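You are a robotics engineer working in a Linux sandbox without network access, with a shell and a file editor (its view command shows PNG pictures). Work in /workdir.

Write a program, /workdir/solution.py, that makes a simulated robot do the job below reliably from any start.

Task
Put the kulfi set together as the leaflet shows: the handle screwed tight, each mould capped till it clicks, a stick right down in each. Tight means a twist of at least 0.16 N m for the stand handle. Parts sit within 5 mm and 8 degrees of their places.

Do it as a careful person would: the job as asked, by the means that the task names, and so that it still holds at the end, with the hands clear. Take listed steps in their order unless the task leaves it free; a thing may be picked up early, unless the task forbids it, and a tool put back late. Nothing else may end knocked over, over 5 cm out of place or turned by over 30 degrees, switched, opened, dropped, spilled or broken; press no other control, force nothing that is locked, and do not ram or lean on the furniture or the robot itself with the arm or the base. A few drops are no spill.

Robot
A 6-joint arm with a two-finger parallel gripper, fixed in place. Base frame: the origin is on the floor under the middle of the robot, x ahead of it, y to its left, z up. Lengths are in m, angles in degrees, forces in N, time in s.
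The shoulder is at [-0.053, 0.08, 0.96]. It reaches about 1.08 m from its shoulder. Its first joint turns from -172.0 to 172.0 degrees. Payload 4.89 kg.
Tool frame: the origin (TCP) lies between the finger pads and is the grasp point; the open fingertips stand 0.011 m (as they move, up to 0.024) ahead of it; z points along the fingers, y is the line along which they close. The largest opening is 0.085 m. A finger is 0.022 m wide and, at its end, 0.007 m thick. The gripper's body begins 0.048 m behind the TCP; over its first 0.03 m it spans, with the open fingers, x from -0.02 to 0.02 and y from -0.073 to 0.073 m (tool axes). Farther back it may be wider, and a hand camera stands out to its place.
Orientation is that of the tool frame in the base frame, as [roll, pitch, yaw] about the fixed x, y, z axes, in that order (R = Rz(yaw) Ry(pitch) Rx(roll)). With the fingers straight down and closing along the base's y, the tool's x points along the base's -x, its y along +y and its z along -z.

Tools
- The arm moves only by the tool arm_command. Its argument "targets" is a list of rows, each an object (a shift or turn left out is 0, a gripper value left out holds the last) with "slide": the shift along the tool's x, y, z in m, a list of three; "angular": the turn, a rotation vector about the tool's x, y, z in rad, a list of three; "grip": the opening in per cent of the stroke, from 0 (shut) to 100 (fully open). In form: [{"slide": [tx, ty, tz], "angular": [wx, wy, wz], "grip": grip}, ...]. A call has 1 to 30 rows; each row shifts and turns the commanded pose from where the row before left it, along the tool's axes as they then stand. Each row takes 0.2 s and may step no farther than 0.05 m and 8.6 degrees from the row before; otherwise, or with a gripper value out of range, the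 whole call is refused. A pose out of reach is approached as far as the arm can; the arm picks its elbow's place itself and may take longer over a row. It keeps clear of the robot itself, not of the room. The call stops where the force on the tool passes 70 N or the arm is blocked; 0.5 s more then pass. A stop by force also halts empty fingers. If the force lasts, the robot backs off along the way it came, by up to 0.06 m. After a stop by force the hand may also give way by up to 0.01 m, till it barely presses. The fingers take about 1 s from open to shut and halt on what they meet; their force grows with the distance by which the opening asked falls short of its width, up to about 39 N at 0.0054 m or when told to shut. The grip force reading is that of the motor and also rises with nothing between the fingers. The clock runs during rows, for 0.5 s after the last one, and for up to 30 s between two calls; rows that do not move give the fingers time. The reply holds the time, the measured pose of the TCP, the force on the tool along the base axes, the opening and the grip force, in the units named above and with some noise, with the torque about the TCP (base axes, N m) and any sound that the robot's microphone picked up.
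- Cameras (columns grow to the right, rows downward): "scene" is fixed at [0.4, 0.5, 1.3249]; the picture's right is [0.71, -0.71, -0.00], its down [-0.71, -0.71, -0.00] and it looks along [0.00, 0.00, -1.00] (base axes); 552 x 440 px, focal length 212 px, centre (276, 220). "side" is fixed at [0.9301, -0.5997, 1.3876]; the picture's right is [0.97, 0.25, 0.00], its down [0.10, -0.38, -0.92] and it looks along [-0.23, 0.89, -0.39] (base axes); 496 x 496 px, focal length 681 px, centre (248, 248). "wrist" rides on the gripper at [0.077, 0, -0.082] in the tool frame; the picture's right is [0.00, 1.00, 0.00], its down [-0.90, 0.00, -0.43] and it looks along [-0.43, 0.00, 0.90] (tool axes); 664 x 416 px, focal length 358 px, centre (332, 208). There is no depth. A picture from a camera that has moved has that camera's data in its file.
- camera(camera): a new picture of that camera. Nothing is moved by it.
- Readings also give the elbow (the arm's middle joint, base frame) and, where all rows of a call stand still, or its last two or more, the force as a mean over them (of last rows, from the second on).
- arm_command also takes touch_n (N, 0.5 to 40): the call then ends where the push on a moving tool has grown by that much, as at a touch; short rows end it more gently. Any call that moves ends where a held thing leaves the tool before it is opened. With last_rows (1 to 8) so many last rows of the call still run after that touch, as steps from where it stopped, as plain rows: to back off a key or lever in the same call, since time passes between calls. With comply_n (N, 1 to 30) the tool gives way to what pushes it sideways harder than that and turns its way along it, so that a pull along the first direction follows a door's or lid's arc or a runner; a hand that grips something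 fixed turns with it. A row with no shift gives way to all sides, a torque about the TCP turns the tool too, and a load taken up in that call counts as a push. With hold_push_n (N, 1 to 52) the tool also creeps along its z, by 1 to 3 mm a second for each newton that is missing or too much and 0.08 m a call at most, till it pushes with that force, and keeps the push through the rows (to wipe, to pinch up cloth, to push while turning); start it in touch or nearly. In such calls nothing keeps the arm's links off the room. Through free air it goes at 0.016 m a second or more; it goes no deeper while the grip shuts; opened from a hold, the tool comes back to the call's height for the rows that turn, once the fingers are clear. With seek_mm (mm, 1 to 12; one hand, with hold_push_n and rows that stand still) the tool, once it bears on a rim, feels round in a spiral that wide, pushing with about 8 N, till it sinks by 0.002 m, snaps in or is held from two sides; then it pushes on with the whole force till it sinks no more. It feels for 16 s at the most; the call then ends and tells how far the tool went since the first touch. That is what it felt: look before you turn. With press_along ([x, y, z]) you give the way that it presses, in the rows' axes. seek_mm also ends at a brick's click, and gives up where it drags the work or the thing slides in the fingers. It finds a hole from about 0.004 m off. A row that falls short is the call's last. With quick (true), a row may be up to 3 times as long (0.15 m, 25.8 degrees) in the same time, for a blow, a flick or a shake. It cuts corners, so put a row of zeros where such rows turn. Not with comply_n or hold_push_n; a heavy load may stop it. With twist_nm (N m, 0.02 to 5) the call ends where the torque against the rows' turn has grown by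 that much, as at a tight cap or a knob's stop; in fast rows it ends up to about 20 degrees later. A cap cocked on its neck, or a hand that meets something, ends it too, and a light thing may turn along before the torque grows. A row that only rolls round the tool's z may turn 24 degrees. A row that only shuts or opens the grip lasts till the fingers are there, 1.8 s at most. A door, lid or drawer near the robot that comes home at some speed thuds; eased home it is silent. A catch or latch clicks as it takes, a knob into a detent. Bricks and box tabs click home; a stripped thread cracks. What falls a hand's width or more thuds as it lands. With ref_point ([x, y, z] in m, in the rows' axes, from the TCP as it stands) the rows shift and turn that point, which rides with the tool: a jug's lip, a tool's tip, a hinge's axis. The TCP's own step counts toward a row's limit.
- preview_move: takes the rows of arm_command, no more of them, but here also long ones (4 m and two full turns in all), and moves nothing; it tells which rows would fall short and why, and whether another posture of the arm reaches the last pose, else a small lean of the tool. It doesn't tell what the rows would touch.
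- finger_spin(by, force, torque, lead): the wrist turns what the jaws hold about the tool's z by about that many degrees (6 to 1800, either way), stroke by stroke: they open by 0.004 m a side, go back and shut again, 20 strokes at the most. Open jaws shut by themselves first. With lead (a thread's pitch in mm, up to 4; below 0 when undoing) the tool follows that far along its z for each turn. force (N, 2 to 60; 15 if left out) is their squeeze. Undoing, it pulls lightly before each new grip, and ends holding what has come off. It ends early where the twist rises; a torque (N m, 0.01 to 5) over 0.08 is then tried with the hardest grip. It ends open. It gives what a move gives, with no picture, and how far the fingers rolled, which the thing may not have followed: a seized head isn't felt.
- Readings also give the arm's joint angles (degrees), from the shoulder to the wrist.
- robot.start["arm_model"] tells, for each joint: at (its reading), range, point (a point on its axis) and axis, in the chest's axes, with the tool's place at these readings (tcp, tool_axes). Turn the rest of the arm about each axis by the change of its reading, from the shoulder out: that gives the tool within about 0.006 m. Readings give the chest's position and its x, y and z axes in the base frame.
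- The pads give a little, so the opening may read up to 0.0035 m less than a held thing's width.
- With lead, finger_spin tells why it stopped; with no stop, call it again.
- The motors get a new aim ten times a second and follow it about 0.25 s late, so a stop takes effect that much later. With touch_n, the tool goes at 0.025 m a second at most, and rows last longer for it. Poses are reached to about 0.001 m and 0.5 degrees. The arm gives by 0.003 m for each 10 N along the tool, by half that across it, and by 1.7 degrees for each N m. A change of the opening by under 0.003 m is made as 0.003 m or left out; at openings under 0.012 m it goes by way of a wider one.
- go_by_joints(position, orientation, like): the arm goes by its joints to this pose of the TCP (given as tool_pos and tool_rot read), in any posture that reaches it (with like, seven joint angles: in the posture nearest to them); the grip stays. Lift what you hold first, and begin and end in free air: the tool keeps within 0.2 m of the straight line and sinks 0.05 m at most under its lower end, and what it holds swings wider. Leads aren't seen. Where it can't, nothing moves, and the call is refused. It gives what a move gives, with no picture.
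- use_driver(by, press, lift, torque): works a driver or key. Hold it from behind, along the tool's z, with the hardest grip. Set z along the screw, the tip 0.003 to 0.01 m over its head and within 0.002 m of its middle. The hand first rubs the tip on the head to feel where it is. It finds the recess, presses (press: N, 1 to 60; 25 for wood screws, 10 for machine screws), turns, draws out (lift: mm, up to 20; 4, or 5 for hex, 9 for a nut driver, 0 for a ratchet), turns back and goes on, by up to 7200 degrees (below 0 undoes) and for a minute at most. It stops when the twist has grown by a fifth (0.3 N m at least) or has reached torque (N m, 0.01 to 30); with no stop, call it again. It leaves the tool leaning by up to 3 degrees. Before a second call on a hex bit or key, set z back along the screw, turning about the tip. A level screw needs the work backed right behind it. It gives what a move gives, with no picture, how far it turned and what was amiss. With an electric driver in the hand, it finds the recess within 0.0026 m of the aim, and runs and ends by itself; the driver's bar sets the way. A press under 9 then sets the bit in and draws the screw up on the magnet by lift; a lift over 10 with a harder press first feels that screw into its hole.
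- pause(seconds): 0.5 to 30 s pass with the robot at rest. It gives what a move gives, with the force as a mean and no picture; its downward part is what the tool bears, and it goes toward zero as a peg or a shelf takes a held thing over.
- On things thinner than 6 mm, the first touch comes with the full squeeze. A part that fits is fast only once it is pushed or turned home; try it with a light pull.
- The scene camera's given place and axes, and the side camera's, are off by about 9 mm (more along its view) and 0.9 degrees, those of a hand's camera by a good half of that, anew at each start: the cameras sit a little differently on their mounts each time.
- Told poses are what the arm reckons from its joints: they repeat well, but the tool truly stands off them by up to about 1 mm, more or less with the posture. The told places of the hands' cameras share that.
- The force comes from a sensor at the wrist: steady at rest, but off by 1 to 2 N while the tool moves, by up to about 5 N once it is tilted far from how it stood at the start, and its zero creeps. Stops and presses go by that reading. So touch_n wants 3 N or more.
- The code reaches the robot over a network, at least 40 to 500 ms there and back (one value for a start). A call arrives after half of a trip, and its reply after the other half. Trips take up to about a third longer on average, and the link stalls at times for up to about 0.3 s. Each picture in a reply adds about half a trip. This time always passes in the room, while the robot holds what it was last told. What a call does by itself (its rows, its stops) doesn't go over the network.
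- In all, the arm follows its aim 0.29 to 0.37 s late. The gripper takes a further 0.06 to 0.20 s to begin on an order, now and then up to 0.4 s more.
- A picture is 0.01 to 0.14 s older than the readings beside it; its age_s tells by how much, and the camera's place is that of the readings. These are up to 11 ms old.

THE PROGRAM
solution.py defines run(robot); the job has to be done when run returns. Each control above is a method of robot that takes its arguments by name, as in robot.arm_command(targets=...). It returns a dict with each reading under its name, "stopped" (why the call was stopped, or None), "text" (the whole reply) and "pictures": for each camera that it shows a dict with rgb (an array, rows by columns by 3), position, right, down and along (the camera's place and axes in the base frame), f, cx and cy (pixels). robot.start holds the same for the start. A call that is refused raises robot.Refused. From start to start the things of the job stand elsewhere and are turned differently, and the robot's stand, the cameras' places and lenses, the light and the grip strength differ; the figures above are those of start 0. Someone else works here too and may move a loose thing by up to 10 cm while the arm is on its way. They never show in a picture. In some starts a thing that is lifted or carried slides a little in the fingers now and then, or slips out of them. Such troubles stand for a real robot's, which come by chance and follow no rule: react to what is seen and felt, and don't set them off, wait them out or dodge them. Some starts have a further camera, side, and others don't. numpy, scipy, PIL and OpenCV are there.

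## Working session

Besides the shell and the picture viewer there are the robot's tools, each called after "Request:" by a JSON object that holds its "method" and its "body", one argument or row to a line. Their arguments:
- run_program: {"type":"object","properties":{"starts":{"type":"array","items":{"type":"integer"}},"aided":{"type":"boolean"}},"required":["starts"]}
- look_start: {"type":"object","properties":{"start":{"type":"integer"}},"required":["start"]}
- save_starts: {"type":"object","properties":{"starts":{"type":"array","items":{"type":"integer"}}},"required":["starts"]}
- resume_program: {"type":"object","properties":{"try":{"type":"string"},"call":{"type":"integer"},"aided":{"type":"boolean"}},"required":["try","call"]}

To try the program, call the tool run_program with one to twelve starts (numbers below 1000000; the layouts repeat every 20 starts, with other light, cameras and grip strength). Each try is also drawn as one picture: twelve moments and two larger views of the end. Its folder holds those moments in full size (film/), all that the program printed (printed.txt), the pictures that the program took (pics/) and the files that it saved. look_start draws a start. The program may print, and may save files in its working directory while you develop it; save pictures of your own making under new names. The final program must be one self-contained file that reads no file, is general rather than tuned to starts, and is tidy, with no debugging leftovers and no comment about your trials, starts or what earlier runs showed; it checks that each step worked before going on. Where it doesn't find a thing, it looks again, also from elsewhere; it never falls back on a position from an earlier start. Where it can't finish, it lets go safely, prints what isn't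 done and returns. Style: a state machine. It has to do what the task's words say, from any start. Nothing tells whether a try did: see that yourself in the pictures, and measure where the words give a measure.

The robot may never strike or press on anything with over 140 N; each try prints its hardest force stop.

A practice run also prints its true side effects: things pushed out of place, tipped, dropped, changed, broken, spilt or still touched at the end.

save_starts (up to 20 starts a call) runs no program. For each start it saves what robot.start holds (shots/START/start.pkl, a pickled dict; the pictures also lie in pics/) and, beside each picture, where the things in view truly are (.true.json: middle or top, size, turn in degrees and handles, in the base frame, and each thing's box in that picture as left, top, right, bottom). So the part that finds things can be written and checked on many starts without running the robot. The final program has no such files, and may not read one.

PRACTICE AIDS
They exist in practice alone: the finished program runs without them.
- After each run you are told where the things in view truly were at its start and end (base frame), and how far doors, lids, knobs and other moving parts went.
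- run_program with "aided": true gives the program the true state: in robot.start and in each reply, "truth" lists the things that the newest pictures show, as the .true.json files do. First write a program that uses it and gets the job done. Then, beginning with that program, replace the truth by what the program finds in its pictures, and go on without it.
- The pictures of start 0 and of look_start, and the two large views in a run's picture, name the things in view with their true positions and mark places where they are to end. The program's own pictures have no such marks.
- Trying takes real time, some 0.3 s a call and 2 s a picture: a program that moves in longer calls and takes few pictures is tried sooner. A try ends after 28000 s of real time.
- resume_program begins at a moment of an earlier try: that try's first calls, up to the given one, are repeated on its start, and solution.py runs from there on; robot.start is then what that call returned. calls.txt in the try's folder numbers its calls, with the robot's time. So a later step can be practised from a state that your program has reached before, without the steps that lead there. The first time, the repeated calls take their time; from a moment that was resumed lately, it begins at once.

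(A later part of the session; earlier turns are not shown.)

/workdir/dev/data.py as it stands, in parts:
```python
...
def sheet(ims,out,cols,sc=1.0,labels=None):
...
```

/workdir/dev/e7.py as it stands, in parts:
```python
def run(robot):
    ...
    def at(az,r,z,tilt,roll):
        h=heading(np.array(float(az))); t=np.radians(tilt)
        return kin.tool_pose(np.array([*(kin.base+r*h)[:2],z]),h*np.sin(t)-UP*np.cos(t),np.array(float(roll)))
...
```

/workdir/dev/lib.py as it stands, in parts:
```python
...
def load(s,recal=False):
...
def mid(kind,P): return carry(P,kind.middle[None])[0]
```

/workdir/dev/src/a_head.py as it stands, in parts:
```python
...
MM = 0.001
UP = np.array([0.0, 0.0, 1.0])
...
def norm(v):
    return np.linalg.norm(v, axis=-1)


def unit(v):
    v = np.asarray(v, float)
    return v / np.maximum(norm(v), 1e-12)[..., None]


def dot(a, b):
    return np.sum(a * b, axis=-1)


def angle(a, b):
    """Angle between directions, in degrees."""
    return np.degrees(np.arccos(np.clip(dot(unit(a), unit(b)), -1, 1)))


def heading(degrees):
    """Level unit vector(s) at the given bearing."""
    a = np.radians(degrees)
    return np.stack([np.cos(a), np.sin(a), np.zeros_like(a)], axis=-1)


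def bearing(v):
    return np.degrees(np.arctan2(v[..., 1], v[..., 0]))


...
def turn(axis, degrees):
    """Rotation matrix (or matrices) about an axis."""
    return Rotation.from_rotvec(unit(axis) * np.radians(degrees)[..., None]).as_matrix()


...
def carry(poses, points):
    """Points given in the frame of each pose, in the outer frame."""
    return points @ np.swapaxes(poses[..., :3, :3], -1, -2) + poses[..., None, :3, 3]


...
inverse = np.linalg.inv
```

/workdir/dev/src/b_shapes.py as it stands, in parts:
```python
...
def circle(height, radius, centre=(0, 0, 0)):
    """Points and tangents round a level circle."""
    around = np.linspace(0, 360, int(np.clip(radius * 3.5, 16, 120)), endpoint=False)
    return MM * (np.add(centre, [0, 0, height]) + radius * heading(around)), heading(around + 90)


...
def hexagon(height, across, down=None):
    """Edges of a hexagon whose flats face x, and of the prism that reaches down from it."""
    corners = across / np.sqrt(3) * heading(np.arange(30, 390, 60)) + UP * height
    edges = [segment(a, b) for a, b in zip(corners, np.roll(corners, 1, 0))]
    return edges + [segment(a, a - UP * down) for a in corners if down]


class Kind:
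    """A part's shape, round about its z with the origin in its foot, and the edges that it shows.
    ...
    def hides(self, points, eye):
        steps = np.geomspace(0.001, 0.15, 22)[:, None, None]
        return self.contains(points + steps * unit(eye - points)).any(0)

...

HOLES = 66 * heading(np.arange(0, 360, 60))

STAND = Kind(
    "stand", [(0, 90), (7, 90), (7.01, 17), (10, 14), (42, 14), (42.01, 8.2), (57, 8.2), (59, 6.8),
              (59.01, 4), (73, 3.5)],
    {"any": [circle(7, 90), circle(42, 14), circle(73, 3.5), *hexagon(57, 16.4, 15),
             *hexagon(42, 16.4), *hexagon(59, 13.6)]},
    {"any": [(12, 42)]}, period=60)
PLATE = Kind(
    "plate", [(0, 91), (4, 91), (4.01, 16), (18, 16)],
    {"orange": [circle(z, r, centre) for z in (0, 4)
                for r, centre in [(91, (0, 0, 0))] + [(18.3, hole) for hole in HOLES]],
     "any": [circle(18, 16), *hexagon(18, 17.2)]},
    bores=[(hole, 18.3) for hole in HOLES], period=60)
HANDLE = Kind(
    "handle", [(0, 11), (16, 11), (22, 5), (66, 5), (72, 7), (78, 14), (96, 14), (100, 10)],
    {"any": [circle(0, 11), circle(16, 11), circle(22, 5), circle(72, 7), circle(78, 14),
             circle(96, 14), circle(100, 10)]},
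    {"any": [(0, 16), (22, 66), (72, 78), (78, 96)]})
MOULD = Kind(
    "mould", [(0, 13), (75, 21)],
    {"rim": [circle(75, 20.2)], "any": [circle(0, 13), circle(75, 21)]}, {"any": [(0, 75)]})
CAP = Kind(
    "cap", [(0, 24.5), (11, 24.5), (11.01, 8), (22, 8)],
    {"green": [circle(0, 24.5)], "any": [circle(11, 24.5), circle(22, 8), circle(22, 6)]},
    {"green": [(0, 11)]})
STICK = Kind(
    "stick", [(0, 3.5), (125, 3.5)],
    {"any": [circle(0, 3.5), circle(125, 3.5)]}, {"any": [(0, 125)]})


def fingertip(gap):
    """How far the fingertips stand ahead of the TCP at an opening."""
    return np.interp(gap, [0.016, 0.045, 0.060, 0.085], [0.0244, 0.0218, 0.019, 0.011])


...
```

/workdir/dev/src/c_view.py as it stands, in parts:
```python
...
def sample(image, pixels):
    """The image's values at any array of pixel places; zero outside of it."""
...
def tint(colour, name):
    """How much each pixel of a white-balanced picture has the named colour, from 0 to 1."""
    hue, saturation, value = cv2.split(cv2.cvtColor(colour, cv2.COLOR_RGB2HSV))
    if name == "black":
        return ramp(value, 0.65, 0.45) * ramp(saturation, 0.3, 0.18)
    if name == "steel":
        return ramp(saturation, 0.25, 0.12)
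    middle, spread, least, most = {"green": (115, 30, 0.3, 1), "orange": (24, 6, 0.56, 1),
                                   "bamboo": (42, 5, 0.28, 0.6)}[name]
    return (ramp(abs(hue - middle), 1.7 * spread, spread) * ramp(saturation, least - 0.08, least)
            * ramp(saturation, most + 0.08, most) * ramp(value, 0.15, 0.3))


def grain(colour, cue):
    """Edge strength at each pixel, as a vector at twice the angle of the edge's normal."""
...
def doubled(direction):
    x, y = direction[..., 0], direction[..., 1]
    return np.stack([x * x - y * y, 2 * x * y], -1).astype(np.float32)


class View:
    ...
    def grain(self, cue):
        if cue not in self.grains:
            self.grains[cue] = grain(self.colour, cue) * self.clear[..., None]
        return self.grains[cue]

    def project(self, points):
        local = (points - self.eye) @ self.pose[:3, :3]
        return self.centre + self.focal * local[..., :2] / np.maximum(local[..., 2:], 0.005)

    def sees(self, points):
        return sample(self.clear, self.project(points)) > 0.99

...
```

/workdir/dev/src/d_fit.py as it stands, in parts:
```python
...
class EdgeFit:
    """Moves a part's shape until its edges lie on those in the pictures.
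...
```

View /workdir/v/s.png

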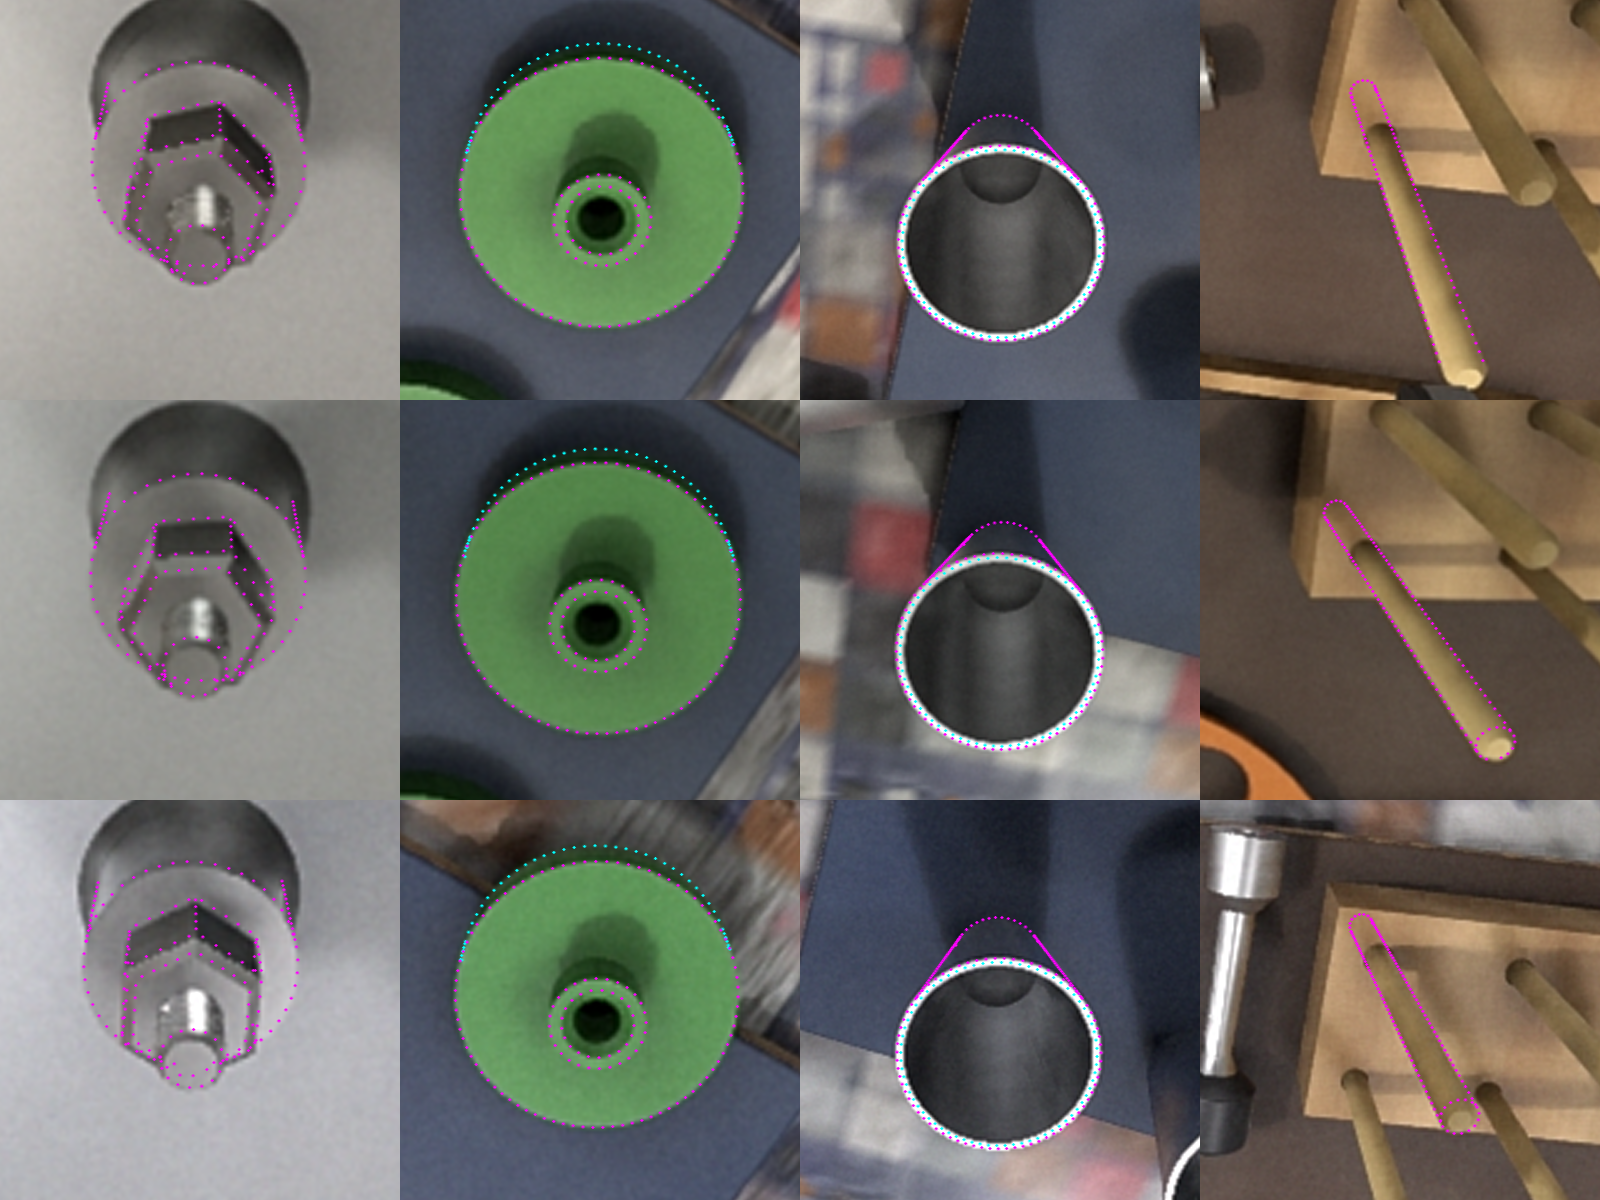

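```bash
cd /workdir/dev; cat > src/e_find.py <<'E'
# ---------------------------------------------------------------- finding parts on the table

@dataclass
class Rest:
    """A way that a part may rest on a level surface, and how to spot it from above."""
    kind: Kind
    tilt: float         # degrees between its axis and the vertical
    level: float        # mm over the surface at which its outline shows
    cue: str            # the edges that mark it
    colour: str
    spread: tuple
    least: float        # the lowest score at which it counts as found

    def pose(self, place, direction):
        """With its middle over a place on the surface, and its top pointing in a direction."""
        rotation = turn(UP, np.array(direction)) @ turn([0, 1, 0], np.array(self.tilt))
        skin = (self.kind.skin(0.004) - self.kind.middle) @ rotation.T
        return pose(rotation, place - rotation @ self.kind.middle - UP * skin[:, 2].min())


RESTS = [
    Rest(STAND, 0, 7, "any", "steel", (3, 3, 1, 0, 0, 20), 0.3),
    Rest(PLATE, 0, 14, None, "orange", (4, 4, 5, 6, 6, 20), 0.3),
    Rest(HANDLE, 88, 12, "any", "black", (2, 2, 2, 0, 3, 4), 0.3),
    Rest(HANDLE, 0, 97, None, "black", (2, 2, 3, 1, 1, 0), 0.3),
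    Rest(MOULD, 0, 75, "rim", None, (2, 2, 3, 1, 1, 0), 0.3),
    Rest(MOULD, 84, 17, "any", "steel", (3, 2, 2, 0, 3, 5), 0.3),
    Rest(CAP, 0, 11, None, "green", (2, 2, 3, 7, 7, 0), 0.3),
    Rest(STICK, 0, 124, "any", "bamboo", (1.5, 1.5, 2, 1, 1, 0), 0.3),
]


class Chart:
    """A grid over a part of the table, on which pictures are laid as if taken from straight above."""

    def __init__(self, low, high, cell):
        self.low, self.cell = np.array(low[:2]), cell
        self.size = tuple(int(n) for n in np.ceil((high[:2] - self.low) / cell))

    def place(self, column, row, height):
        return np.array([*(self.low + self.cell * np.array([column, row])), height])

    def cells(self, points):
        return (points[..., :2] - self.low) / self.cell

    def lay(self, view, image, height):
        """An image of a view, as it would lie on the level at this height."""
        grid = np.column_stack([[self.cell, 0, 0], [0, self.cell, 0], [*self.low, height] - view.eye])
        lens = np.array([[view.focal, 0, view.centre[0]], [0, view.focal, view.centre[1]], [0, 0, 1]])
        return cv2.warpPerspective(image, lens @ view.pose[:3, :3].T @ grid, self.size,
                                   flags=cv2.INTER_LINEAR | cv2.WARP_INVERSE_MAP)


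class Finder:
    """Lists the places where parts may be, from several pictures at once."""

    def __init__(self, views, low, high, table):
        self.views, self.table = views, table
        self.chart = Chart(low, high, 0.002)
        self.fine = Chart(self.chart.low - 0.0005, high, 0.001)
        self.fine.size = tuple(2 * n for n in self.chart.size)

    def fused(self, height, cue, colour):
        """Edge grain and colour on a level, as the mean over the pictures that show each cell."""
        count, edges, tinted = 0.6, 0, 0
        for view in self.views:
            clear = cv2.erode(self.chart.lay(view, view.clear, height), np.ones((3, 3)))
            count = count + clear
            if colour:
                tinted = tinted + clear * self.chart.lay(view, tint(view.colour, colour), height)
            if cue:
                field = grain(self.fine.lay(view, view.colour, height), cue)
                field /= (norm(field) + 0.025)[..., None]
                edges = edges + clear[..., None] * cv2.resize(field, self.chart.size, interpolation=cv2.INTER_AREA)
        return cv2.GaussianBlur(edges / count[..., None], (0, 0), 0.6) if cue else None, tinted / count

    def stencils(self, rest, direction):
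        """What the grain and the colour look like round a part that rests this way."""
        kind, place = rest.kind, rest.pose(np.zeros(3), direction)
        half = int(max(kind.width, kind.length * (rest.tilt > 45)) * 0.6 / self.chart.cell) + 5
        edges, body = np.zeros((2 * half + 1,) * 2 + (2,), np.float32), np.zeros((2 * half + 1,) * 2, np.float32)

        def spots(points):
            return tuple(np.rint(points[:, 1::-1] / self.chart.cell + half).astype(int).T)

        eye = carry(inverse(place), np.array([[0.001, 0, 5]]))[0]
        for cue, points, tangents in kind.edges(eye):
            points, tangents = carry(place, points), tangents @ place[:3, :3].T
            near = (abs(points[:, 2] - MM * rest.level) < 0.015) & (cue == rest.cue)
            np.add.at(edges, spots(points[near]), -doubled(tangents[near]))
        skin = kind.skin(0.001)
        if kind is MOULD and rest.tilt > 45:
            lengthwise = unit(skin * [1, 1, 0] * 0.1 / (norm(skin[:, :2])[:, None] + 1e-9) + UP)
            np.add.at(edges, spots(carry(place, skin)), -0.012 * doubled(lengthwise @ place[:3, :3].T))
        if kind is HANDLE:
            skin = skin[skin[:, 2] > 0.074]
        body[spots(carry(place, skin))] = 1
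        rim = cv2.dilate(body, np.ones((7, 7))) - cv2.dilate(body, np.ones((3, 3)))
        return edges / max(norm(edges).sum(), 1e-9), body / body.sum() - 0.5 * rim / rim.sum()

    def candidates(self, rest, count):
        """The likeliest poses, best first."""
        best = np.full(self.chart.size[::-1], -1.0, np.float32)
        choice = np.zeros(best.shape + (2,))
        for surface in (self.table, self.table + MAT) if rest.cue else (self.table + MAT,):
            edges, tinted = self.fused(surface + MM * rest.level, rest.cue, rest.colour)
            for direction in range(0, 360, 8 if rest.tilt > 45 else 360):
                lines, body = self.stencils(rest, direction)
                score = 0.25 * cv2.filter2D(tinted, -1, body) if rest.colour else 0
                for k in range(2 if rest.cue else 0):
                    score = score + cv2.filter2D(edges[..., k], -1, lines[..., k])
                choice[score > best] = surface, direction
                best = np.maximum(best, score)
        poses = []
        for _ in range(count):
            row, column = np.unravel_index(best.argmax(), best.shape)
            surface, direction = choice[row, column]
            poses.append((rest.pose(self.chart.place(column, row, surface), direction), best[row, column]))
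            cv2.circle(best, (int(column), int(row)), int(max(rest.kind.width * 0.6, 0.015) / self.chart.cell), -1, -1)
        return poses


E
sed -i 's/^HOLES = 66/MAT = 0.008       # thickness of the mats that parts may lie on\nHOLES = 66/' src/b_shapes.py
cat >> lib.py <<'E'
NAMES={'stand':'kulfi stand','plate':'mould plate','handle':'stand handle','mould':'kulfi mould','cap':'mould cap','stick':'bamboo stick'}
E
cat > t6.py <<'E'
from lib import *
np.set_printoptions(suppress=True,linewidth=250,precision=1)
for s in map(int,sys.argv[1:]):
    V,h,T,M,st=load(s); vs=[v for v in V if v.tag.startswith('survey')]
    F=Finder(vs,np.array([-0.2,0.05]),np.array([1.1,1.15]),h)
    for rest,n in zip(RESTS,(3,2,4,2,8,5,8,9)):
        t0=time.process_time(); C=F.candidates(rest,n); t0=time.process_time()-t0; row=[]
        tr=[t for t in T[NAMES[rest.kind.name]] if abs(t['tilt']-rest.tilt)<40]
        for P,sc in C:
            c=mid(rest.kind,P); Q,q=EdgeFit(rest.kind,[v for v in vs if v.sees(c[None])[0]],rest.spread,turn(UP,np.array(bearing(P[:3,2]) if rest.tilt else 0.))).run(P)
            e=min([norm(mid(rest.kind,Q)-t['centre']) for t in tr]+[9])*1000
            row.append(f"{sc*100:.0f}/{q*100:.0f}"+(f"*{e:.0f}" if e<15 else ''))
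        print(s,rest.kind.name,rest.tilt,len(tr),f'{t0:.1f}s',*row)
E
python t6.py 100 101
```

```text
100 stand 0 1 2.6s 61/54*1 45/28 29/15
100 plate 0 1 0.2s 16/73*1 4/12
100 handle 88 1 5.9s 36/44*1 27/23 27/20 27/17
100 handle 0 0 0.2s 11/14 10/23
100 mould 0 5 2.9s 44/67*0 44/67*1 44/68*1 39/70*1 39/71*1 19/30 18/28 17/32
100 mould 84 1 7.3s 52/55*1 38/19 38/23 37/16 37/14
100 cap 0 1 0.2s 21/69 21/67 21/66 21/65 20/70*1 20/71 12/24 11/22
100 stick 0 6 2.6s 37/50*2 36/53*2 35/54*1 33/16 31/50*1 31/46*2 30/17 30/55*2 28/17
101 stand 0 1 2.6s 64/53*1 46/20 43/17
101 plate 0 1 0.2s 16/67*1 4/11
101 handle 88 1 5.9s 39/47*1 30/23 29/18 28/20
101 handle 0 0 0.2s 12/15 11/17
101 mould 0 5 2.9s 51/70*1 48/69*1 46/62*1 45/71*1 43/65*1 19/35 17/22 15/23
101 mould 84 1 7.3s 45/49*1 38/17 37/19 37/19 37/17
101 cap 0 1 0.2s 21/61 21/67 21/64 20/60 20/67*0 20/59 13/25 11/21
101 stick 0 6 2.5s 39/46*1 34/48*1 33/49*2 32/12 31/42*1 29/50*1 29/12 29/12 28/14
```

```bash
cd /workdir/dev; export OMP_NUM_THREADS=1 OPENBLAS_NUM_THREADS=1; (python t6.py $(seq 102 110) > /tmp/a.txt &  python t6.py $(seq 111 119) > /tmp/b.txt; wait); cat /tmp/a.txt /tmp/b.txt | python -c "
import sys,collections,re
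D=collections.defaultdict(lambda:([],[],[]))
for l in sys.stdin:
    w=l.split(); k=w[1]+w[2]; n=int(w[3]); it=w[5:]
    tr=[x for x in it if '*' in x]; fa=[x for x in it if '*' not in x]
    if w[1]=='cap': it2=sorted(it,key=lambda x:-int(re.split('[/*]',x)[1])); tr=it2[:6]; fa=it2[6:]; n=6
    if len(tr)!=n: print('MISS',l.strip())
    D[k][0].extend((int(re.split('[/*]',x)[1]),w[0],x) for x in tr); D[k][1].extend((int(x.split('/')[1].split('*')[0]),w[0],x) for x in fa); D[k][2].extend((int(x.split('*')[1]),w[0]) for x in tr if '*' in x)
for k,(t,f,e) in D.items(): print(k,'true',[x[1:] for x in sorted(t)[:4]],'false',[x[1:] for x in sorted(f)[-3:]],'err',sorted(e)[-3:])
"
```

```text
MISS 104 mould 0 5 2.8s 49/67*2 47/61*2 28/73*3 16/24 14/23 14/25 13/29 13/26
MISS 104 stick 0 6 2.4s 42/42*1 33/50*1 33/41*0 32/11 31/42*1 29/15 28/12 27/46*0 27/22
MISS 105 mould 0 6 2.9s 51/67*1 51/68*1 50/65*0 46/67*1 41/66*1 18/26 18/27 17/24
MISS 107 mould 0 5 2.9s 49/69*1 46/70*1 38/73*1 16/29 14/27 14/27 13/24 13/24
MISS 107 stick 0 6 2.8s 36/49*2 34/54*2 33/14 32/49*2 32/51*1 32/46*1 29/20 28/26 28/27
MISS 108 stick 0 6 2.6s 41/56*2 34/50*2 34/53*2 34/52*2 32/52*2 27/13 26/18 26/24 26/16
MISS 109 mould 0 6 2.8s 49/69*1 49/72*1 45/71*1 43/68*1 17/30 15/27 15/20 15/55
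MISS 110 stick 0 6 2.5s 44/47*2 33/14 32/30 31/44*2 31/14 30/16 30/46*2 29/8 29/13
MISS 111 stick 0 6 2.6s 40/49*2 34/20 31/60*1 30/13 30/48*1 28/22 28/22 28/49*1 27/51*1
MISS 112 stick 0 6 2.4s 37/53*2 35/39 32/52*2 31/57*2 31/53*2 28/55*1 27/9 26/22 25/17
MISS 113 mould 0 6 2.8s 49/67*2 49/71*2 48/70*2 46/70*1 18/74*2 17/27 15/25 15/26
MISS 117 stick 0 6 2.5s 35/56*2 34/48*3 34/53*3 33/57*1 29/15 29/48*1 29/18 27/24 26/38
MISS 119 mould 0 6 2.8s 52/68*1 49/71*1 47/64*0 44/66*0 38/67*1 17/30 17/26 16/24
MISS 119 stick 0 6 2.4s 39/46*1 37/51*1 37/49*0 35/40 33/21 31/50*2 31/16 31/24 29/16
stand0 true [('104', '56/50*1'), ('106', '63/50*2'), ('109', '62/50*1'), ('114', '67/50*1')] false [('117', '48/26'), ('103', '43/27'), ('113', '44/28')] err [(2, '108'), (2, '113'), (2, '116')]
plate0 true [('116', '16/63*4'), ('105', '15/64*0'), ('103', '15/65*2'), ('110', '16/67*1')] false [('116', '4/13'), ('103', '4/14'), ('115', '5/16')] err [(2, '115'), (2, '117'), (4, '116')]
handle88 true [('114', '38/30*1'), ('117', '36/35*5'), ('106', '33/36*2'), ('116', '32/36*3')] false [('115', '27/25'), ('115', '29/25'), ('108', '25/27')] err [(3, '107'), (3, '116'), (5, '117')]
handle0 true [('104', '13/50*2')] false [('102', '11/25'), ('103', '11/25'), ('115', '11/27')] err [(2, '104')]
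mould0 true [('116', '53/53*3'), ('116', '52/55*4'), ('116', '53/58*3'), ('110', '51/59*1')] false [('111', '19/36'), ('111', '15/44'), ('109', '15/55')] err [(3, '116'), (3, '116'), (4, '116')]
mould84 true [('106', '41/49*2'), ('107', '49/49*1'), ('104', '45/50*1'), ('103', '50/51*1')] false [('115', '39/32'), ('108', '34/36'), ('115', '38/37')] err [(1, '118'), (2, '106'), (2, '111')]
cap0 true [('104', '13/21'), ('107', '13/24'), ('113', '11/24'), ('107', '11/25')] false [('117', '11/28'), ('115', '10/29'), ('115', '11/30')] err [(4, '105'), (4, '118'), (7, '119')]
stick0 true [('114', '39/39*1'), ('116', '33/40*2'), ('104', '33/41*0'), ('104', '31/42*1')] false [('112', '35/39'), ('119', '35/40'), ('109', '30/42')] err [(4, '116'), (4, '116'), (7, '103')]
```

```bash
cd /workdir/dev; export OMP_NUM_THREADS=1 OPENBLAS_NUM_THREADS=1; cat > t7.py <<'E'
from lib import *
np.set_printoptions(suppress=True,linewidth=200)
A={};ims=[]
for s in range(100,120):
    V,h,T,M,st=load(s)
    S=np.array([t['centre'] for t in T['bamboo stick']]); 
    pts={'cap':np.array(T['mould cap'][0]['centre'])+0.017*heading(np.arange(0,360,45.)),
     'plate':np.array(T['mould plate'][0]['centre'])+0.033*heading(np.arange(0,360,45.))-[0,0,.004],
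     'sticktop':S+[0,0,.0625],'stickside':S+[0,0,.03],'block':((S[:,None]+S[None])/2).reshape(-1,3)[[4,11,9,18]]*[1,1,0]+[0,0,.798],
     'stand':np.array(T['kulfi stand'][0]['centre'])+0.06*heading(np.arange(0,360,45.))-[0,0,.029]}
    for k,X in pts.items():
        for v in V:
            c=sample(v.colour,v.project(X))[v.sees(X)]
            if len(c): A.setdefault(k,[]).append(cv2.cvtColor(c[None],cv2.COLOR_RGB2HSV)[0]*[1,100,100])
    if s in(106,118):
        v=[v for v in V if v.tag=='surveyB'][1]
        ims+=[np.clip(v.colour*120,0,255).astype(np.uint8),(np.dstack([tint(v.colour,n) for n in('orange','bamboo','black')])*255).astype(np.uint8)]
for k in A: print(k,np.percentile(np.concatenate(A[k]),[2,10,50,90,98],axis=0).T.round().tolist())
sheet(ims,'/workdir/v/s.png',2)
E
python t7.py
```

```text
cap [[112.0, 113.0, 114.0, 115.0, 116.0], [37.0, 40.0, 45.0, 49.0, 50.0], [76.0, 88.0, 97.0, 105.0, 111.0]]
plate [[23.0, 24.0, 25.0, 26.0, 27.0], [56.0, 62.0, 69.0, 73.0, 74.0], [130.0, 138.0, 149.0, 161.0, 167.0]]
sticktop [[39.0, 40.0, 42.0, 43.0, 44.0], [27.0, 30.0, 35.0, 40.0, 42.0], [99.0, 114.0, 151.0, 167.0, 177.0]]
stickside [[36.0, 38.0, 39.0, 42.0, 43.0], [39.0, 41.0, 46.0, 50.0, 53.0], [65.0, 78.0, 91.0, 122.0, 133.0]]
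block [[31.0, 33.0, 34.0, 38.0, 40.0], [30.0, 36.0, 41.0, 46.0, 52.0], [72.0, 95.0, 127.0, 141.0, 150.0]]
stand [[185.0, 196.0, 207.0, 216.0, 224.0], [2.0, 3.0, 4.0, 5.0, 6.0], [90.0, 101.0, 124.0, 161.0, 179.0]]
```

View /workdir/v/s.png

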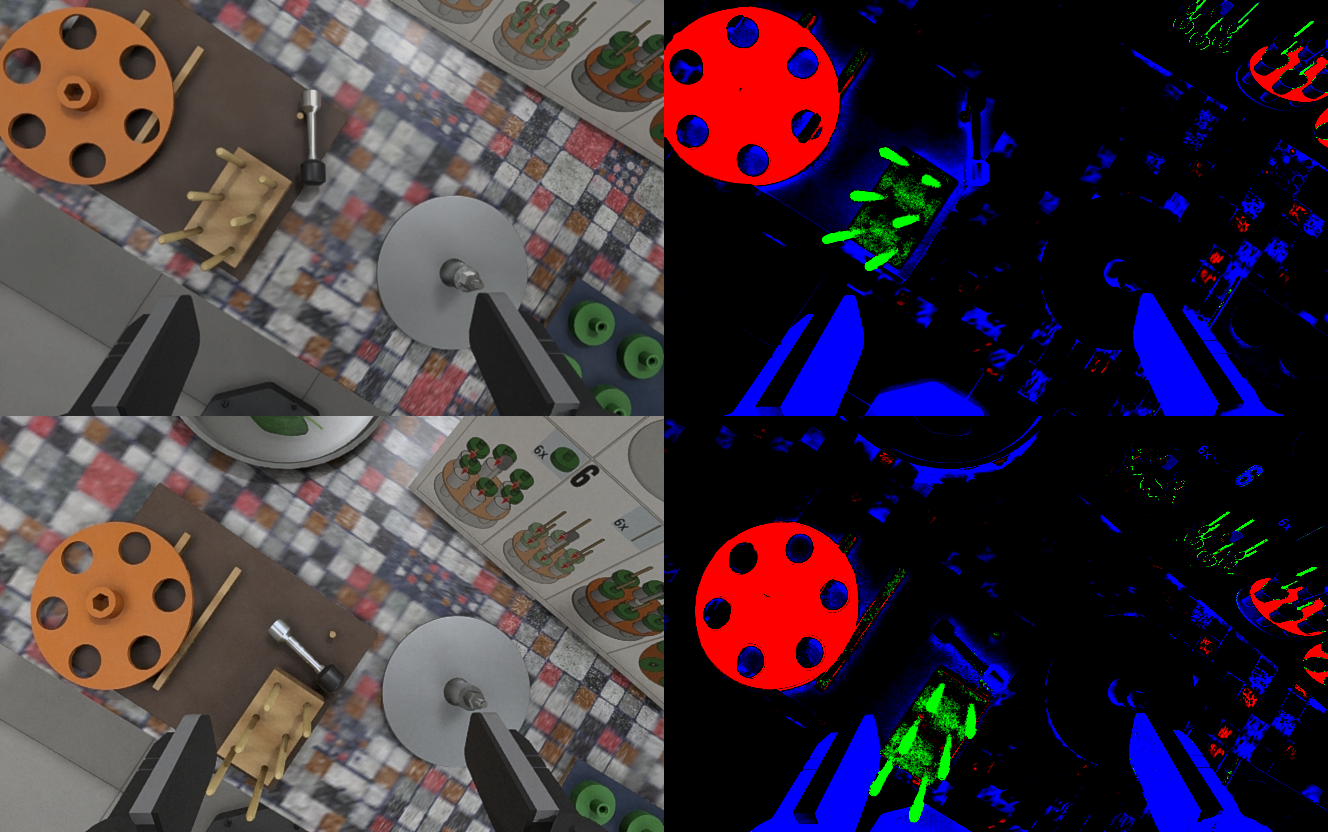

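```bash
cd /workdir/dev; export OMP_NUM_THREADS=1 OPENBLAS_NUM_THREADS=1; cat > t8.py <<'E'
from lib import *
import matplotlib
E
python t8.py 2>&1 | tail -1; cat > t8.py <<'E'
from lib import *
np.set_printoptions(suppress=True,linewidth=250,precision=1)
# fitted poses for every start
out={}
for s in range(100,120):
    V,h,T,M,st=load(s); R={}
    def local(name,rest,tag,tilt=False):
        vs=[v for v in V if v.tag==tag]; L=[t for t in T[name] if abs(t['tilt']-rest.tilt)<40]
        if not L or not vs: return
        c=np.array(min(L,key=lambda t:norm(vs[0].project(np.array(t['centre']))-[332,170]))['centre'])
        w=0.13 if rest.kind.width>.1 else .08
        if rest.kind is STICK: P=pose(np.eye(3),c-STICK.middle)
        else: P=min(Finder(vs,c-w,c+w,h).candidates(rest,1),key=lambda p:norm(mid(rest.kind,p[0])-c))[0]
        sp=list(rest.spread)
        if rest.kind is STAND: sp[2]=0; P[2,3]=h
        Q,q=EdgeFit(rest.kind,vs,sp,turn(UP,np.array(bearing(P[:3,2]) if rest.tilt else 0.))).run(P)
        R[rest.kind.name+str(rest.tilt)]=(rest.kind.name,tag,Q,q,(mid(rest.kind,Q)-c)*1000)
    local('kulfi stand',RESTS[0],'stand');local('mould plate',RESTS[1],'plate');local('stand handle',RESTS[2],'handle');local('kulfi mould',RESTS[4],'mould');local('kulfi mould',RESTS[5],'lying');local('mould cap',RESTS[6],'cap');local('bamboo stick',RESTS[7],'handle')
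    out[s]=R; print(s,round(h,4),*[f"{k} {v[3]:.2f} {v[4]} t{angle(v[2][:3,2],UP):.1f}" for k,v in R.items() if k in('plate0','handle88','mould84')],T['mould plate'][0]['tilt'],T['stand handle'][0]['tilt'])
pickle.dump(out,open('fits.pkl','wb'))
E
python t8.py; cat > t9.py <<'E'
from lib import *
out=pickle.load(open('fits.pkl','rb'))
K={k.name:k for k in(STAND,PLATE,HANDLE,MOULD,CAP,STICK)}
rings={'stand0':[(7,90,'any'),(42,14,'any'),(73,3.5,'any'),(7,16,'any')],'plate0':[(4,91,'orange'),(0,91,'orange'),(18,16,'any'),(4,18.3,'hole'),(0,18.3,'hole')],
'handle88':[(0,11,'any'),(16,11,'any'),(22,5,'any'),(72,7,'any'),(78,14,'any'),(96,14,'any'),(100,10,'any')],'mould0':[(75,20.2,'rim'),(75,21,'any')],'mould84':[(0,13,'any'),(75,21,'any')],
'cap0':[(0,24.5,'green'),(11,24.5,'any'),(22,8,'any'),(22,6,'any')],'stick0':[(125,3.5,'any')]}
D=np.arange(-3,3.01,.2); acc={}
for s,R in out.items():
    V=load(s)[0]
    for k,(name,tag,Q,q,e) in R.items():
        if norm(e)>6: continue
        for z,r,cue in rings[k]:
            for v in V:
                if v.tag!=tag: continue
                p,t=circle(z,r,HOLES[s%6] if cue=='hole' else (0,0,0)); out_=np.cross(t,UP)
                ok=~K[name].hides(p,carry(inverse(Q),v.eye[None])[0])&v.sees(carry(Q,p))
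                if ok.sum()<3: continue
                p,t,out_=p[ok],t[ok],out_[ok]
                X=p+MM*(D[:,None,None,None]*UP+D[None,:,None,None]*out_); uv=v.project(carry(Q,X))
                n=unit(v.project(carry(Q,p+1e-4*t))-v.project(carry(Q,p)))[:,::-1]*[-1,1]
                S=dot(sample(v.grain('orange' if cue=='hole' else cue),uv),doubled(n)); S=np.sign(S)*np.sqrt(abs(S))
                acc.setdefault((k,z,r,cue),[]).append(S.mean(-1))
for k,a in acc.items():
    m=np.mean(a,0); i,j=np.unravel_index(m.argmax(),m.shape); print(k,'best z %.1f r %.1f'%(k[1]+D[i],k[2]+D[j]),'%.3f'%m.max(),'at0 %.3f'%m[15,15],'r at given z %.1f'%(k[2]+D[m[15].argmax()]),'z at given r %.1f'%(k[1]+D[m[:,15].argmax()]))
E
python t9.py
```

```text
ModuleNotFoundError: No module named 'matplotlib'
100 0.7594 plate0 0.66 [-0.6  0.3  0. ] t10.0 handle88 0.38 [ 0.1 -0.4 -1. ] t88.8 mould84 0.62 [ 0.   0.3 -0.5] t83.6 10 88
101 0.7597 plate0 0.60 [ 0.5 -0.6 -0.4] t8.8 handle88 0.49 [-0.4 -0.4 -1.1] t94.3 mould84 0.54 [-0.3 -0.2 -0.2] t84.3 9 94
102 0.7597 plate0 0.67 [ 0.1  0.  -0. ] t9.9 handle88 0.49 [-0.5  0.5 -0.6] t81.9 10 82
103 0.7601 plate0 0.63 [ 1.4 -0.   0.3] t8.9 handle88 0.38 [ 1.3 -0.2 -0.4] t82.2 mould84 0.52 [ 0.9 -0.6  0.2] t84.1 9 82
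104 0.7611 plate0 0.64 [ 0.6 -0.1  1.5] t0.3 mould84 0.56 [-0.1  0.1  1.3] t83.6 0 0
105 0.7597 plate0 0.61 [-0.3 -0.1 -0. ] t8.2 handle88 0.41 [-0.2  0.4 -0.9] t84.0 8 82
106 0.7581 plate0 0.67 [ 0.5 -0.3 -2. ] t0.2 handle88 0.37 [-0.2  0.2 -2.5] t87.5 mould84 0.55 [-0.5 -1.1 -2.3] t84.0 0 88
107 0.7591 plate0 0.68 [-0.4  0.8 -0.8] t0.1 handle88 0.39 [ 0.3  0.4 -2.8] t87.3 mould84 0.52 [-0.4  0.6 -0.9] t83.8 0 88
108 0.759 plate0 0.70 [ 0.3  0.3 -1. ] t8.4 handle88 0.51 [ 0.3  0.6 -1.6] t88.1 8 88
109 0.7601 plate0 0.66 [-1.3  0.5  0. ] t7.6 handle88 0.37 [-0.5  0.5 -1.2] t88.5 8 87
110 0.7603 plate0 0.46 [-0.4  0.9 -1.3] t9.2 handle88 0.41 [-0.8 -0.1 -0.4] t81.6 10 81
111 0.7607 plate0 0.73 [0.8 0.4 0.9] t0.2 handle88 0.44 [0.9 0.6 0.7] t88.4 mould84 0.58 [0.8 0.2 1.3] t84.2 0 87
112 0.76 plate0 0.70 [0.2 0.  0.3] t9.8 handle88 0.53 [ 0.3  0.4 -0.6] t88.4 mould84 0.55 [ 0.  -0.2  0.6] t84.6 10 88
113 0.7606 plate0 0.66 [1.3 0.3 0.9] t8.6 handle88 0.41 [ 0.7 -0.2  0.1] t89.0 9 88
114 0.7612 plate0 0.64 [ 0.1 -0.4  1.2] t0.3 handle88 0.32 [ 0.4 -0.2  1.9] t87.0 0 88
115 0.7612 plate0 0.66 [0.4 0.1 1.5] t9.8 handle88 0.44 [-0.   0.3  2.3] t93.3 mould84 0.65 [ 0.1 -0.   1.3] t83.4 10 94
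116 0.7621 plate0 0.62 [-0.9  0.9  2.9] t0.1 handle88 0.33 [0.1 0.1 2. ] t89.1 0 88
117 0.7607 plate0 0.71 [-0.9  0.2  0.8] t0.2 handle88 0.47 [-0.6  0.5  0.8] t81.6 mould84 0.61 [-0.3  0.2  1.1] t83.7 0 82
118 0.7598 plate0 0.68 [-1.1  0.5 -0.5] t9.4 handle88 0.40 [-1.8  0.1  0.1] t87.6 mould84 0.55 [-0.8  1.2  0.2] t84.1 9 88
119 0.76 plate0 0.67 [-0.3  0.1  0.7] t8.2 handle88 0.36 [0.4 0.8 0.8] t81.0 8 82
('stand0', 7, 90, 'any') best z 6.2 r 89.4 0.326 at0 0.206 r at given z 89.0 z at given r 5.0
('stand0', 42, 14, 'any') best z 42.2 r 14.0 0.225 at0 0.224 r at given z 14.0 z at given r 42.2
('stand0', 73, 3.5, 'any') best z 73.2 r 2.9 0.256 at0 0.174 r at given z 2.9 z at given r 73.2
('stand0', 7, 16, 'any') best z 6.8 r 16.8 0.415 at0 0.219 r at given z 16.8 z at given r 4.0
('plate0', 4, 91, 'orange') best z 3.8 r 91.2 0.475 at0 0.472 r at given z 91.2 z at given r 4.0
('plate0', 0, 91, 'orange') best z 2.8 r 91.2 0.463 at0 0.451 r at given z 91.0 z at given r 2.2
('plate0', 18, 16, 'any') best z 17.8 r 16.0 0.300 at0 0.300 r at given z 16.0 z at given r 17.8
('plate0', 4, 18.3, 'hole') best z 3.4 r 18.1 0.459 at0 0.454 r at given z 18.1 z at given r 3.6
('plate0', 0, 18.3, 'hole') best z 2.8 r 18.3 0.445 at0 0.411 r at given z 18.7 z at given r 2.8
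('handle88', 0, 11, 'any') best z -0.2 r 10.8 0.244 at0 0.242 r at given z 10.8 z at given r 0.0
('handle88', 16, 11, 'any') best z 16.2 r 10.6 0.164 at0 0.147 r at given z 10.6 z at given r 16.4
('handle88', 22, 5, 'any') best z 21.4 r 4.0 0.095 at0 0.067 r at given z 4.8 z at given r 21.6
('handle88', 72, 7, 'any') best z 72.8 r 6.2 0.296 at0 0.202 r at given z 6.6 z at given r 72.8
('handle88', 78, 14, 'any') best z 77.2 r 13.4 0.191 at0 0.134 r at given z 13.6 z at given r 77.2
('handle88', 96, 14, 'any') best z 96.2 r 13.4 0.193 at0 0.184 r at given z 13.4 z at given r 96.0
('handle88', 100, 10, 'any') best z 97.0 r 12.8 0.206 at0 0.155 r at given z 8.4 z at given r 99.0
('mould0', 75, 20.2, 'rim') best z 75.0 r 20.2 0.601 at0 0.601 r at given z 20.2 z at given r 75.0
('mould0', 75, 21, 'any') best z 74.8 r 19.6 0.534 at0 0.442 r at given z 19.6 z at given r 75.0
('mould84', 0, 13, 'any') best z 0.0 r 11.4 0.278 at0 0.229 r at given z 11.4 z at given r 0.2
('mould84', 75, 21, 'any') best z 75.2 r 20.8 0.282 at0 0.276 r at given z 21.0 z at given r 75.2
('stick0', 125, 3.5, 'any') best z 127.0 r 2.3 0.255 at0 0.214 r at given z 3.5 z at given r 125.2
('cap0', 0, 24.5, 'green') best z 3.0 r 24.5 0.406 at0 0.393 r at given z 24.3 z at given r 3.0
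('cap0', 11, 24.5, 'any') best z 10.6 r 24.7 0.417 at0 0.416 r at given z 24.5 z at given r 10.8
('cap0', 22, 8, 'any') best z 24.4 r 5.0 0.330 at0 0.260 r at given z 5.8 z at given r 22.0
('cap0', 22, 6, 'any') best z 20.4 r 3.8 0.463 at0 0.281 r at given z 3.8 z at given r 22.4
```

```bash
cd /workdir/dev; export OMP_NUM_THREADS=1 OPENBLAS_NUM_THREADS=1; python - <<'E'
s=open('src/b_shapes.py').read()
a=s.index('STAND = Kind('); b=s.index('def fingertip')
s=s[:a]+'''STAND = Kind(
    "stand", [(0, 90), (6.3, 89.3), (6.8, 16.8), (10, 14), (42, 14), (42.01, 8.2), (57, 8.2),
              (59, 6.8), (59.01, 4), (72, 4), (73, 3)],
    {"any": [circle(6.3, 89.3), circle(6.8, 16.8), circle(42, 14), circle(73, 3),
             *hexagon(57, 16.4, 15), *hexagon(42, 16.4), *hexagon(59, 13.6)]},
    {"any": [(12, 42)]}, period=60)
PLATE = Kind(
    "plate", [(0, 91), (4, 91), (4.01, 16), (18, 16)],
    {"orange": [circle(z, r, centre) for z in (0.5, 4)
                for r, centre in [(91, (0, 0, 0))] + [(18.3, hole) for hole in HOLES]],
     "any": [circle(18, 16), *hexagon(18, 17.2)]},
    bores=[(hole, 18.3) for hole in HOLES], period=60)
HANDLE = Kind(
    "handle", [(0, 10.8), (16, 10.8), (21.6, 4.8), (66, 4.8), (72.6, 6.4), (77.3, 13.8), (96, 13.8),
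               (100, 9)],
    {"any": [circle(0, 10.8), circle(16, 10.8), circle(21.6, 4.8), circle(72.6, 6.4),
             circle(77.3, 13.6), circle(96, 13.6), circle(100, 9)]},
    {"any": [(0, 16), (22, 66), (72.6, 77.3), (77.3, 96)]})
MOULD = Kind(
    "mould", [(0, 11.6), (1, 12.8), (75, 21)],
    {"rim": [circle(75, 20.2)], "any": [circle(0, 11.6), circle(75, 21), circle(75, 19.5)]},
    {"any": [(1, 75)]})
CAP = Kind(
    "cap", [(0, 24.5), (11, 24.5), (11.01, 8), (22, 8)],
    {"green": [circle(0, 24.5)], "any": [circle(10.8, 24.5), circle(22, 8), circle(22, 6)]},
    {"green": [(0, 11)]})
STICK = Kind(
    "stick", [(0, 2.7), (0.8, 3.5), (124.2, 3.5), (125, 2.7)],
    {"any": [circle(0, 2.9), circle(125, 2.9)]}, {"any": [(1, 124)]})


'''+s[b:]
open('src/b_shapes.py','w').write(s)
s=open('src/c_view.py').read()
s=s.replace('"bamboo": (42, 5, 0.28, 0.6)','"bamboo": (41, 3.5, 0.28, 0.56)')
open('src/c_view.py','w').write(s)
E
cat > src/f_terrain.py <<'E'
# ---------------------------------------------------------------- what is in the way

def disc(radius):
    return cv2.getStructuringElement(cv2.MORPH_ELLIPSE, (2 * radius + 1,) * 2)


class Table:
    """Where the cloth lies bare, and how high the things that stand on it are at most.

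    Bare cloth and mats look alike from every side, so the lines of sight to them are free.
    """

    def __init__(self, views, chart, height, base):
        self.chart, self.height = chart, height

        def mean(image):
            return cv2.blur(image, (9, 9))

        layers = []
        for view in views:
            colour = cv2.GaussianBlur(chart.lay(view, view.colour, height), (0, 0), 0.8)
            clear = cv2.erode(chart.lay(view, view.clear, height), disc(4)) > 0.99
            detail = colour - cv2.GaussianBlur(colour, (0, 0), 3)
            energy = mean(dot(detail, detail))
            mat = clear & (energy < 0.002) & (colour.max(2) < 1.05) & (np.ptp(colour, axis=2) > 0.07)
            layers.append((clear, detail, energy, mat))
        cloth = np.zeros((len(views), *chart.size[::-1]), np.uint8)
        mats = np.zeros_like(cloth)
        for i, j in itertools.combinations(range(len(views)), 2):
            a, b = layers[i], layers[j]
            if 0.07 < norm(views[i].eye - views[j].eye) < 0.5:
                alike = mean(dot(a[1], b[1])) > 0.8 * np.sqrt(np.maximum(a[2] * b[2], 0.002 ** 2))
                cloth[[i, j]] |= a[0] & b[0] & alike
                mats[[i, j]] |= a[3] & b[3]
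        cloth = np.stack([cv2.morphologyEx(cv2.morphologyEx(c, cv2.MORPH_OPEN, disc(3)), cv2.MORPH_CLOSE, disc(4)) for c in cloth])
        labels = ndimage.label(cloth.max(0))[0]
        cloth &= np.bincount(labels.ravel())[labels] > 400
        self.bare = cloth.max(0)
        spots = cv2.findNonZero(self.bare)[:, 0]
        self.top = cv2.fillConvexPoly(np.zeros_like(self.bare), cv2.convexHull(spots), 1)
        beyond = np.int32(2 * spots - chart.cells(base))
        zone = cv2.fillConvexPoly(np.zeros_like(self.bare), cv2.convexHull(np.r_[spots, beyond]), 1)
        free = [cv2.dilate(cv2.morphologyEx(c | m, cv2.MORPH_CLOSE, disc(5)), disc(2)) for c, m in zip(cloth, mats)]
        self.clutter = np.full_like(self.bare, 255)
        for level in range(240, -1, -10):
            for view, mask in zip(views, free):
                scale = 1 - MM * level / (view.eye[2] - height)
                shrink = np.column_stack([scale * np.eye(2), (1 - scale) * chart.cells(view.eye)])
                self.clutter[cv2.warpAffine(mask, shrink, chart.size) > 0] = level
        self.clutter *= cv2.erode(zone, disc(8))


E
cat > t10.py <<'E'
from lib import *
ims=[]
for s in map(int,sys.argv[1:]):
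    V,h,T,M,st=load(s); vs=[v for v in V if v.tag.startswith('survey')]
    ch=Chart(np.array([-0.2,0.0]),np.array([1.15,1.2]),0.002)
    t=time.process_time(); G=Table(vs,ch,h,np.array([.06,0,0])); print(time.process_time()-t)
    st=np.stack([np.where(ch.lay(v,v.clear,h)[...,None]>.99,ch.lay(v,v.rgb,h),np.nan) for v in vs]); 
    import warnings; warnings.simplefilter('ignore'); o=np.nan_to_num(np.nanmedian(st,0)).astype(np.uint8)
    c=cv2.applyColorMap(G.clutter,cv2.COLORMAP_JET)[...,::-1].copy(); c[G.clutter==0]=o[G.clutter==0]//2; c[G.bare>0]=o[G.bare>0]
    ims+=[o[::-1],c[::-1]]
sheet(ims,'/workdir/v/s.png',2)
E
python t10.py 100 107
```

```text
1.501091078
1.4824770150000002
```

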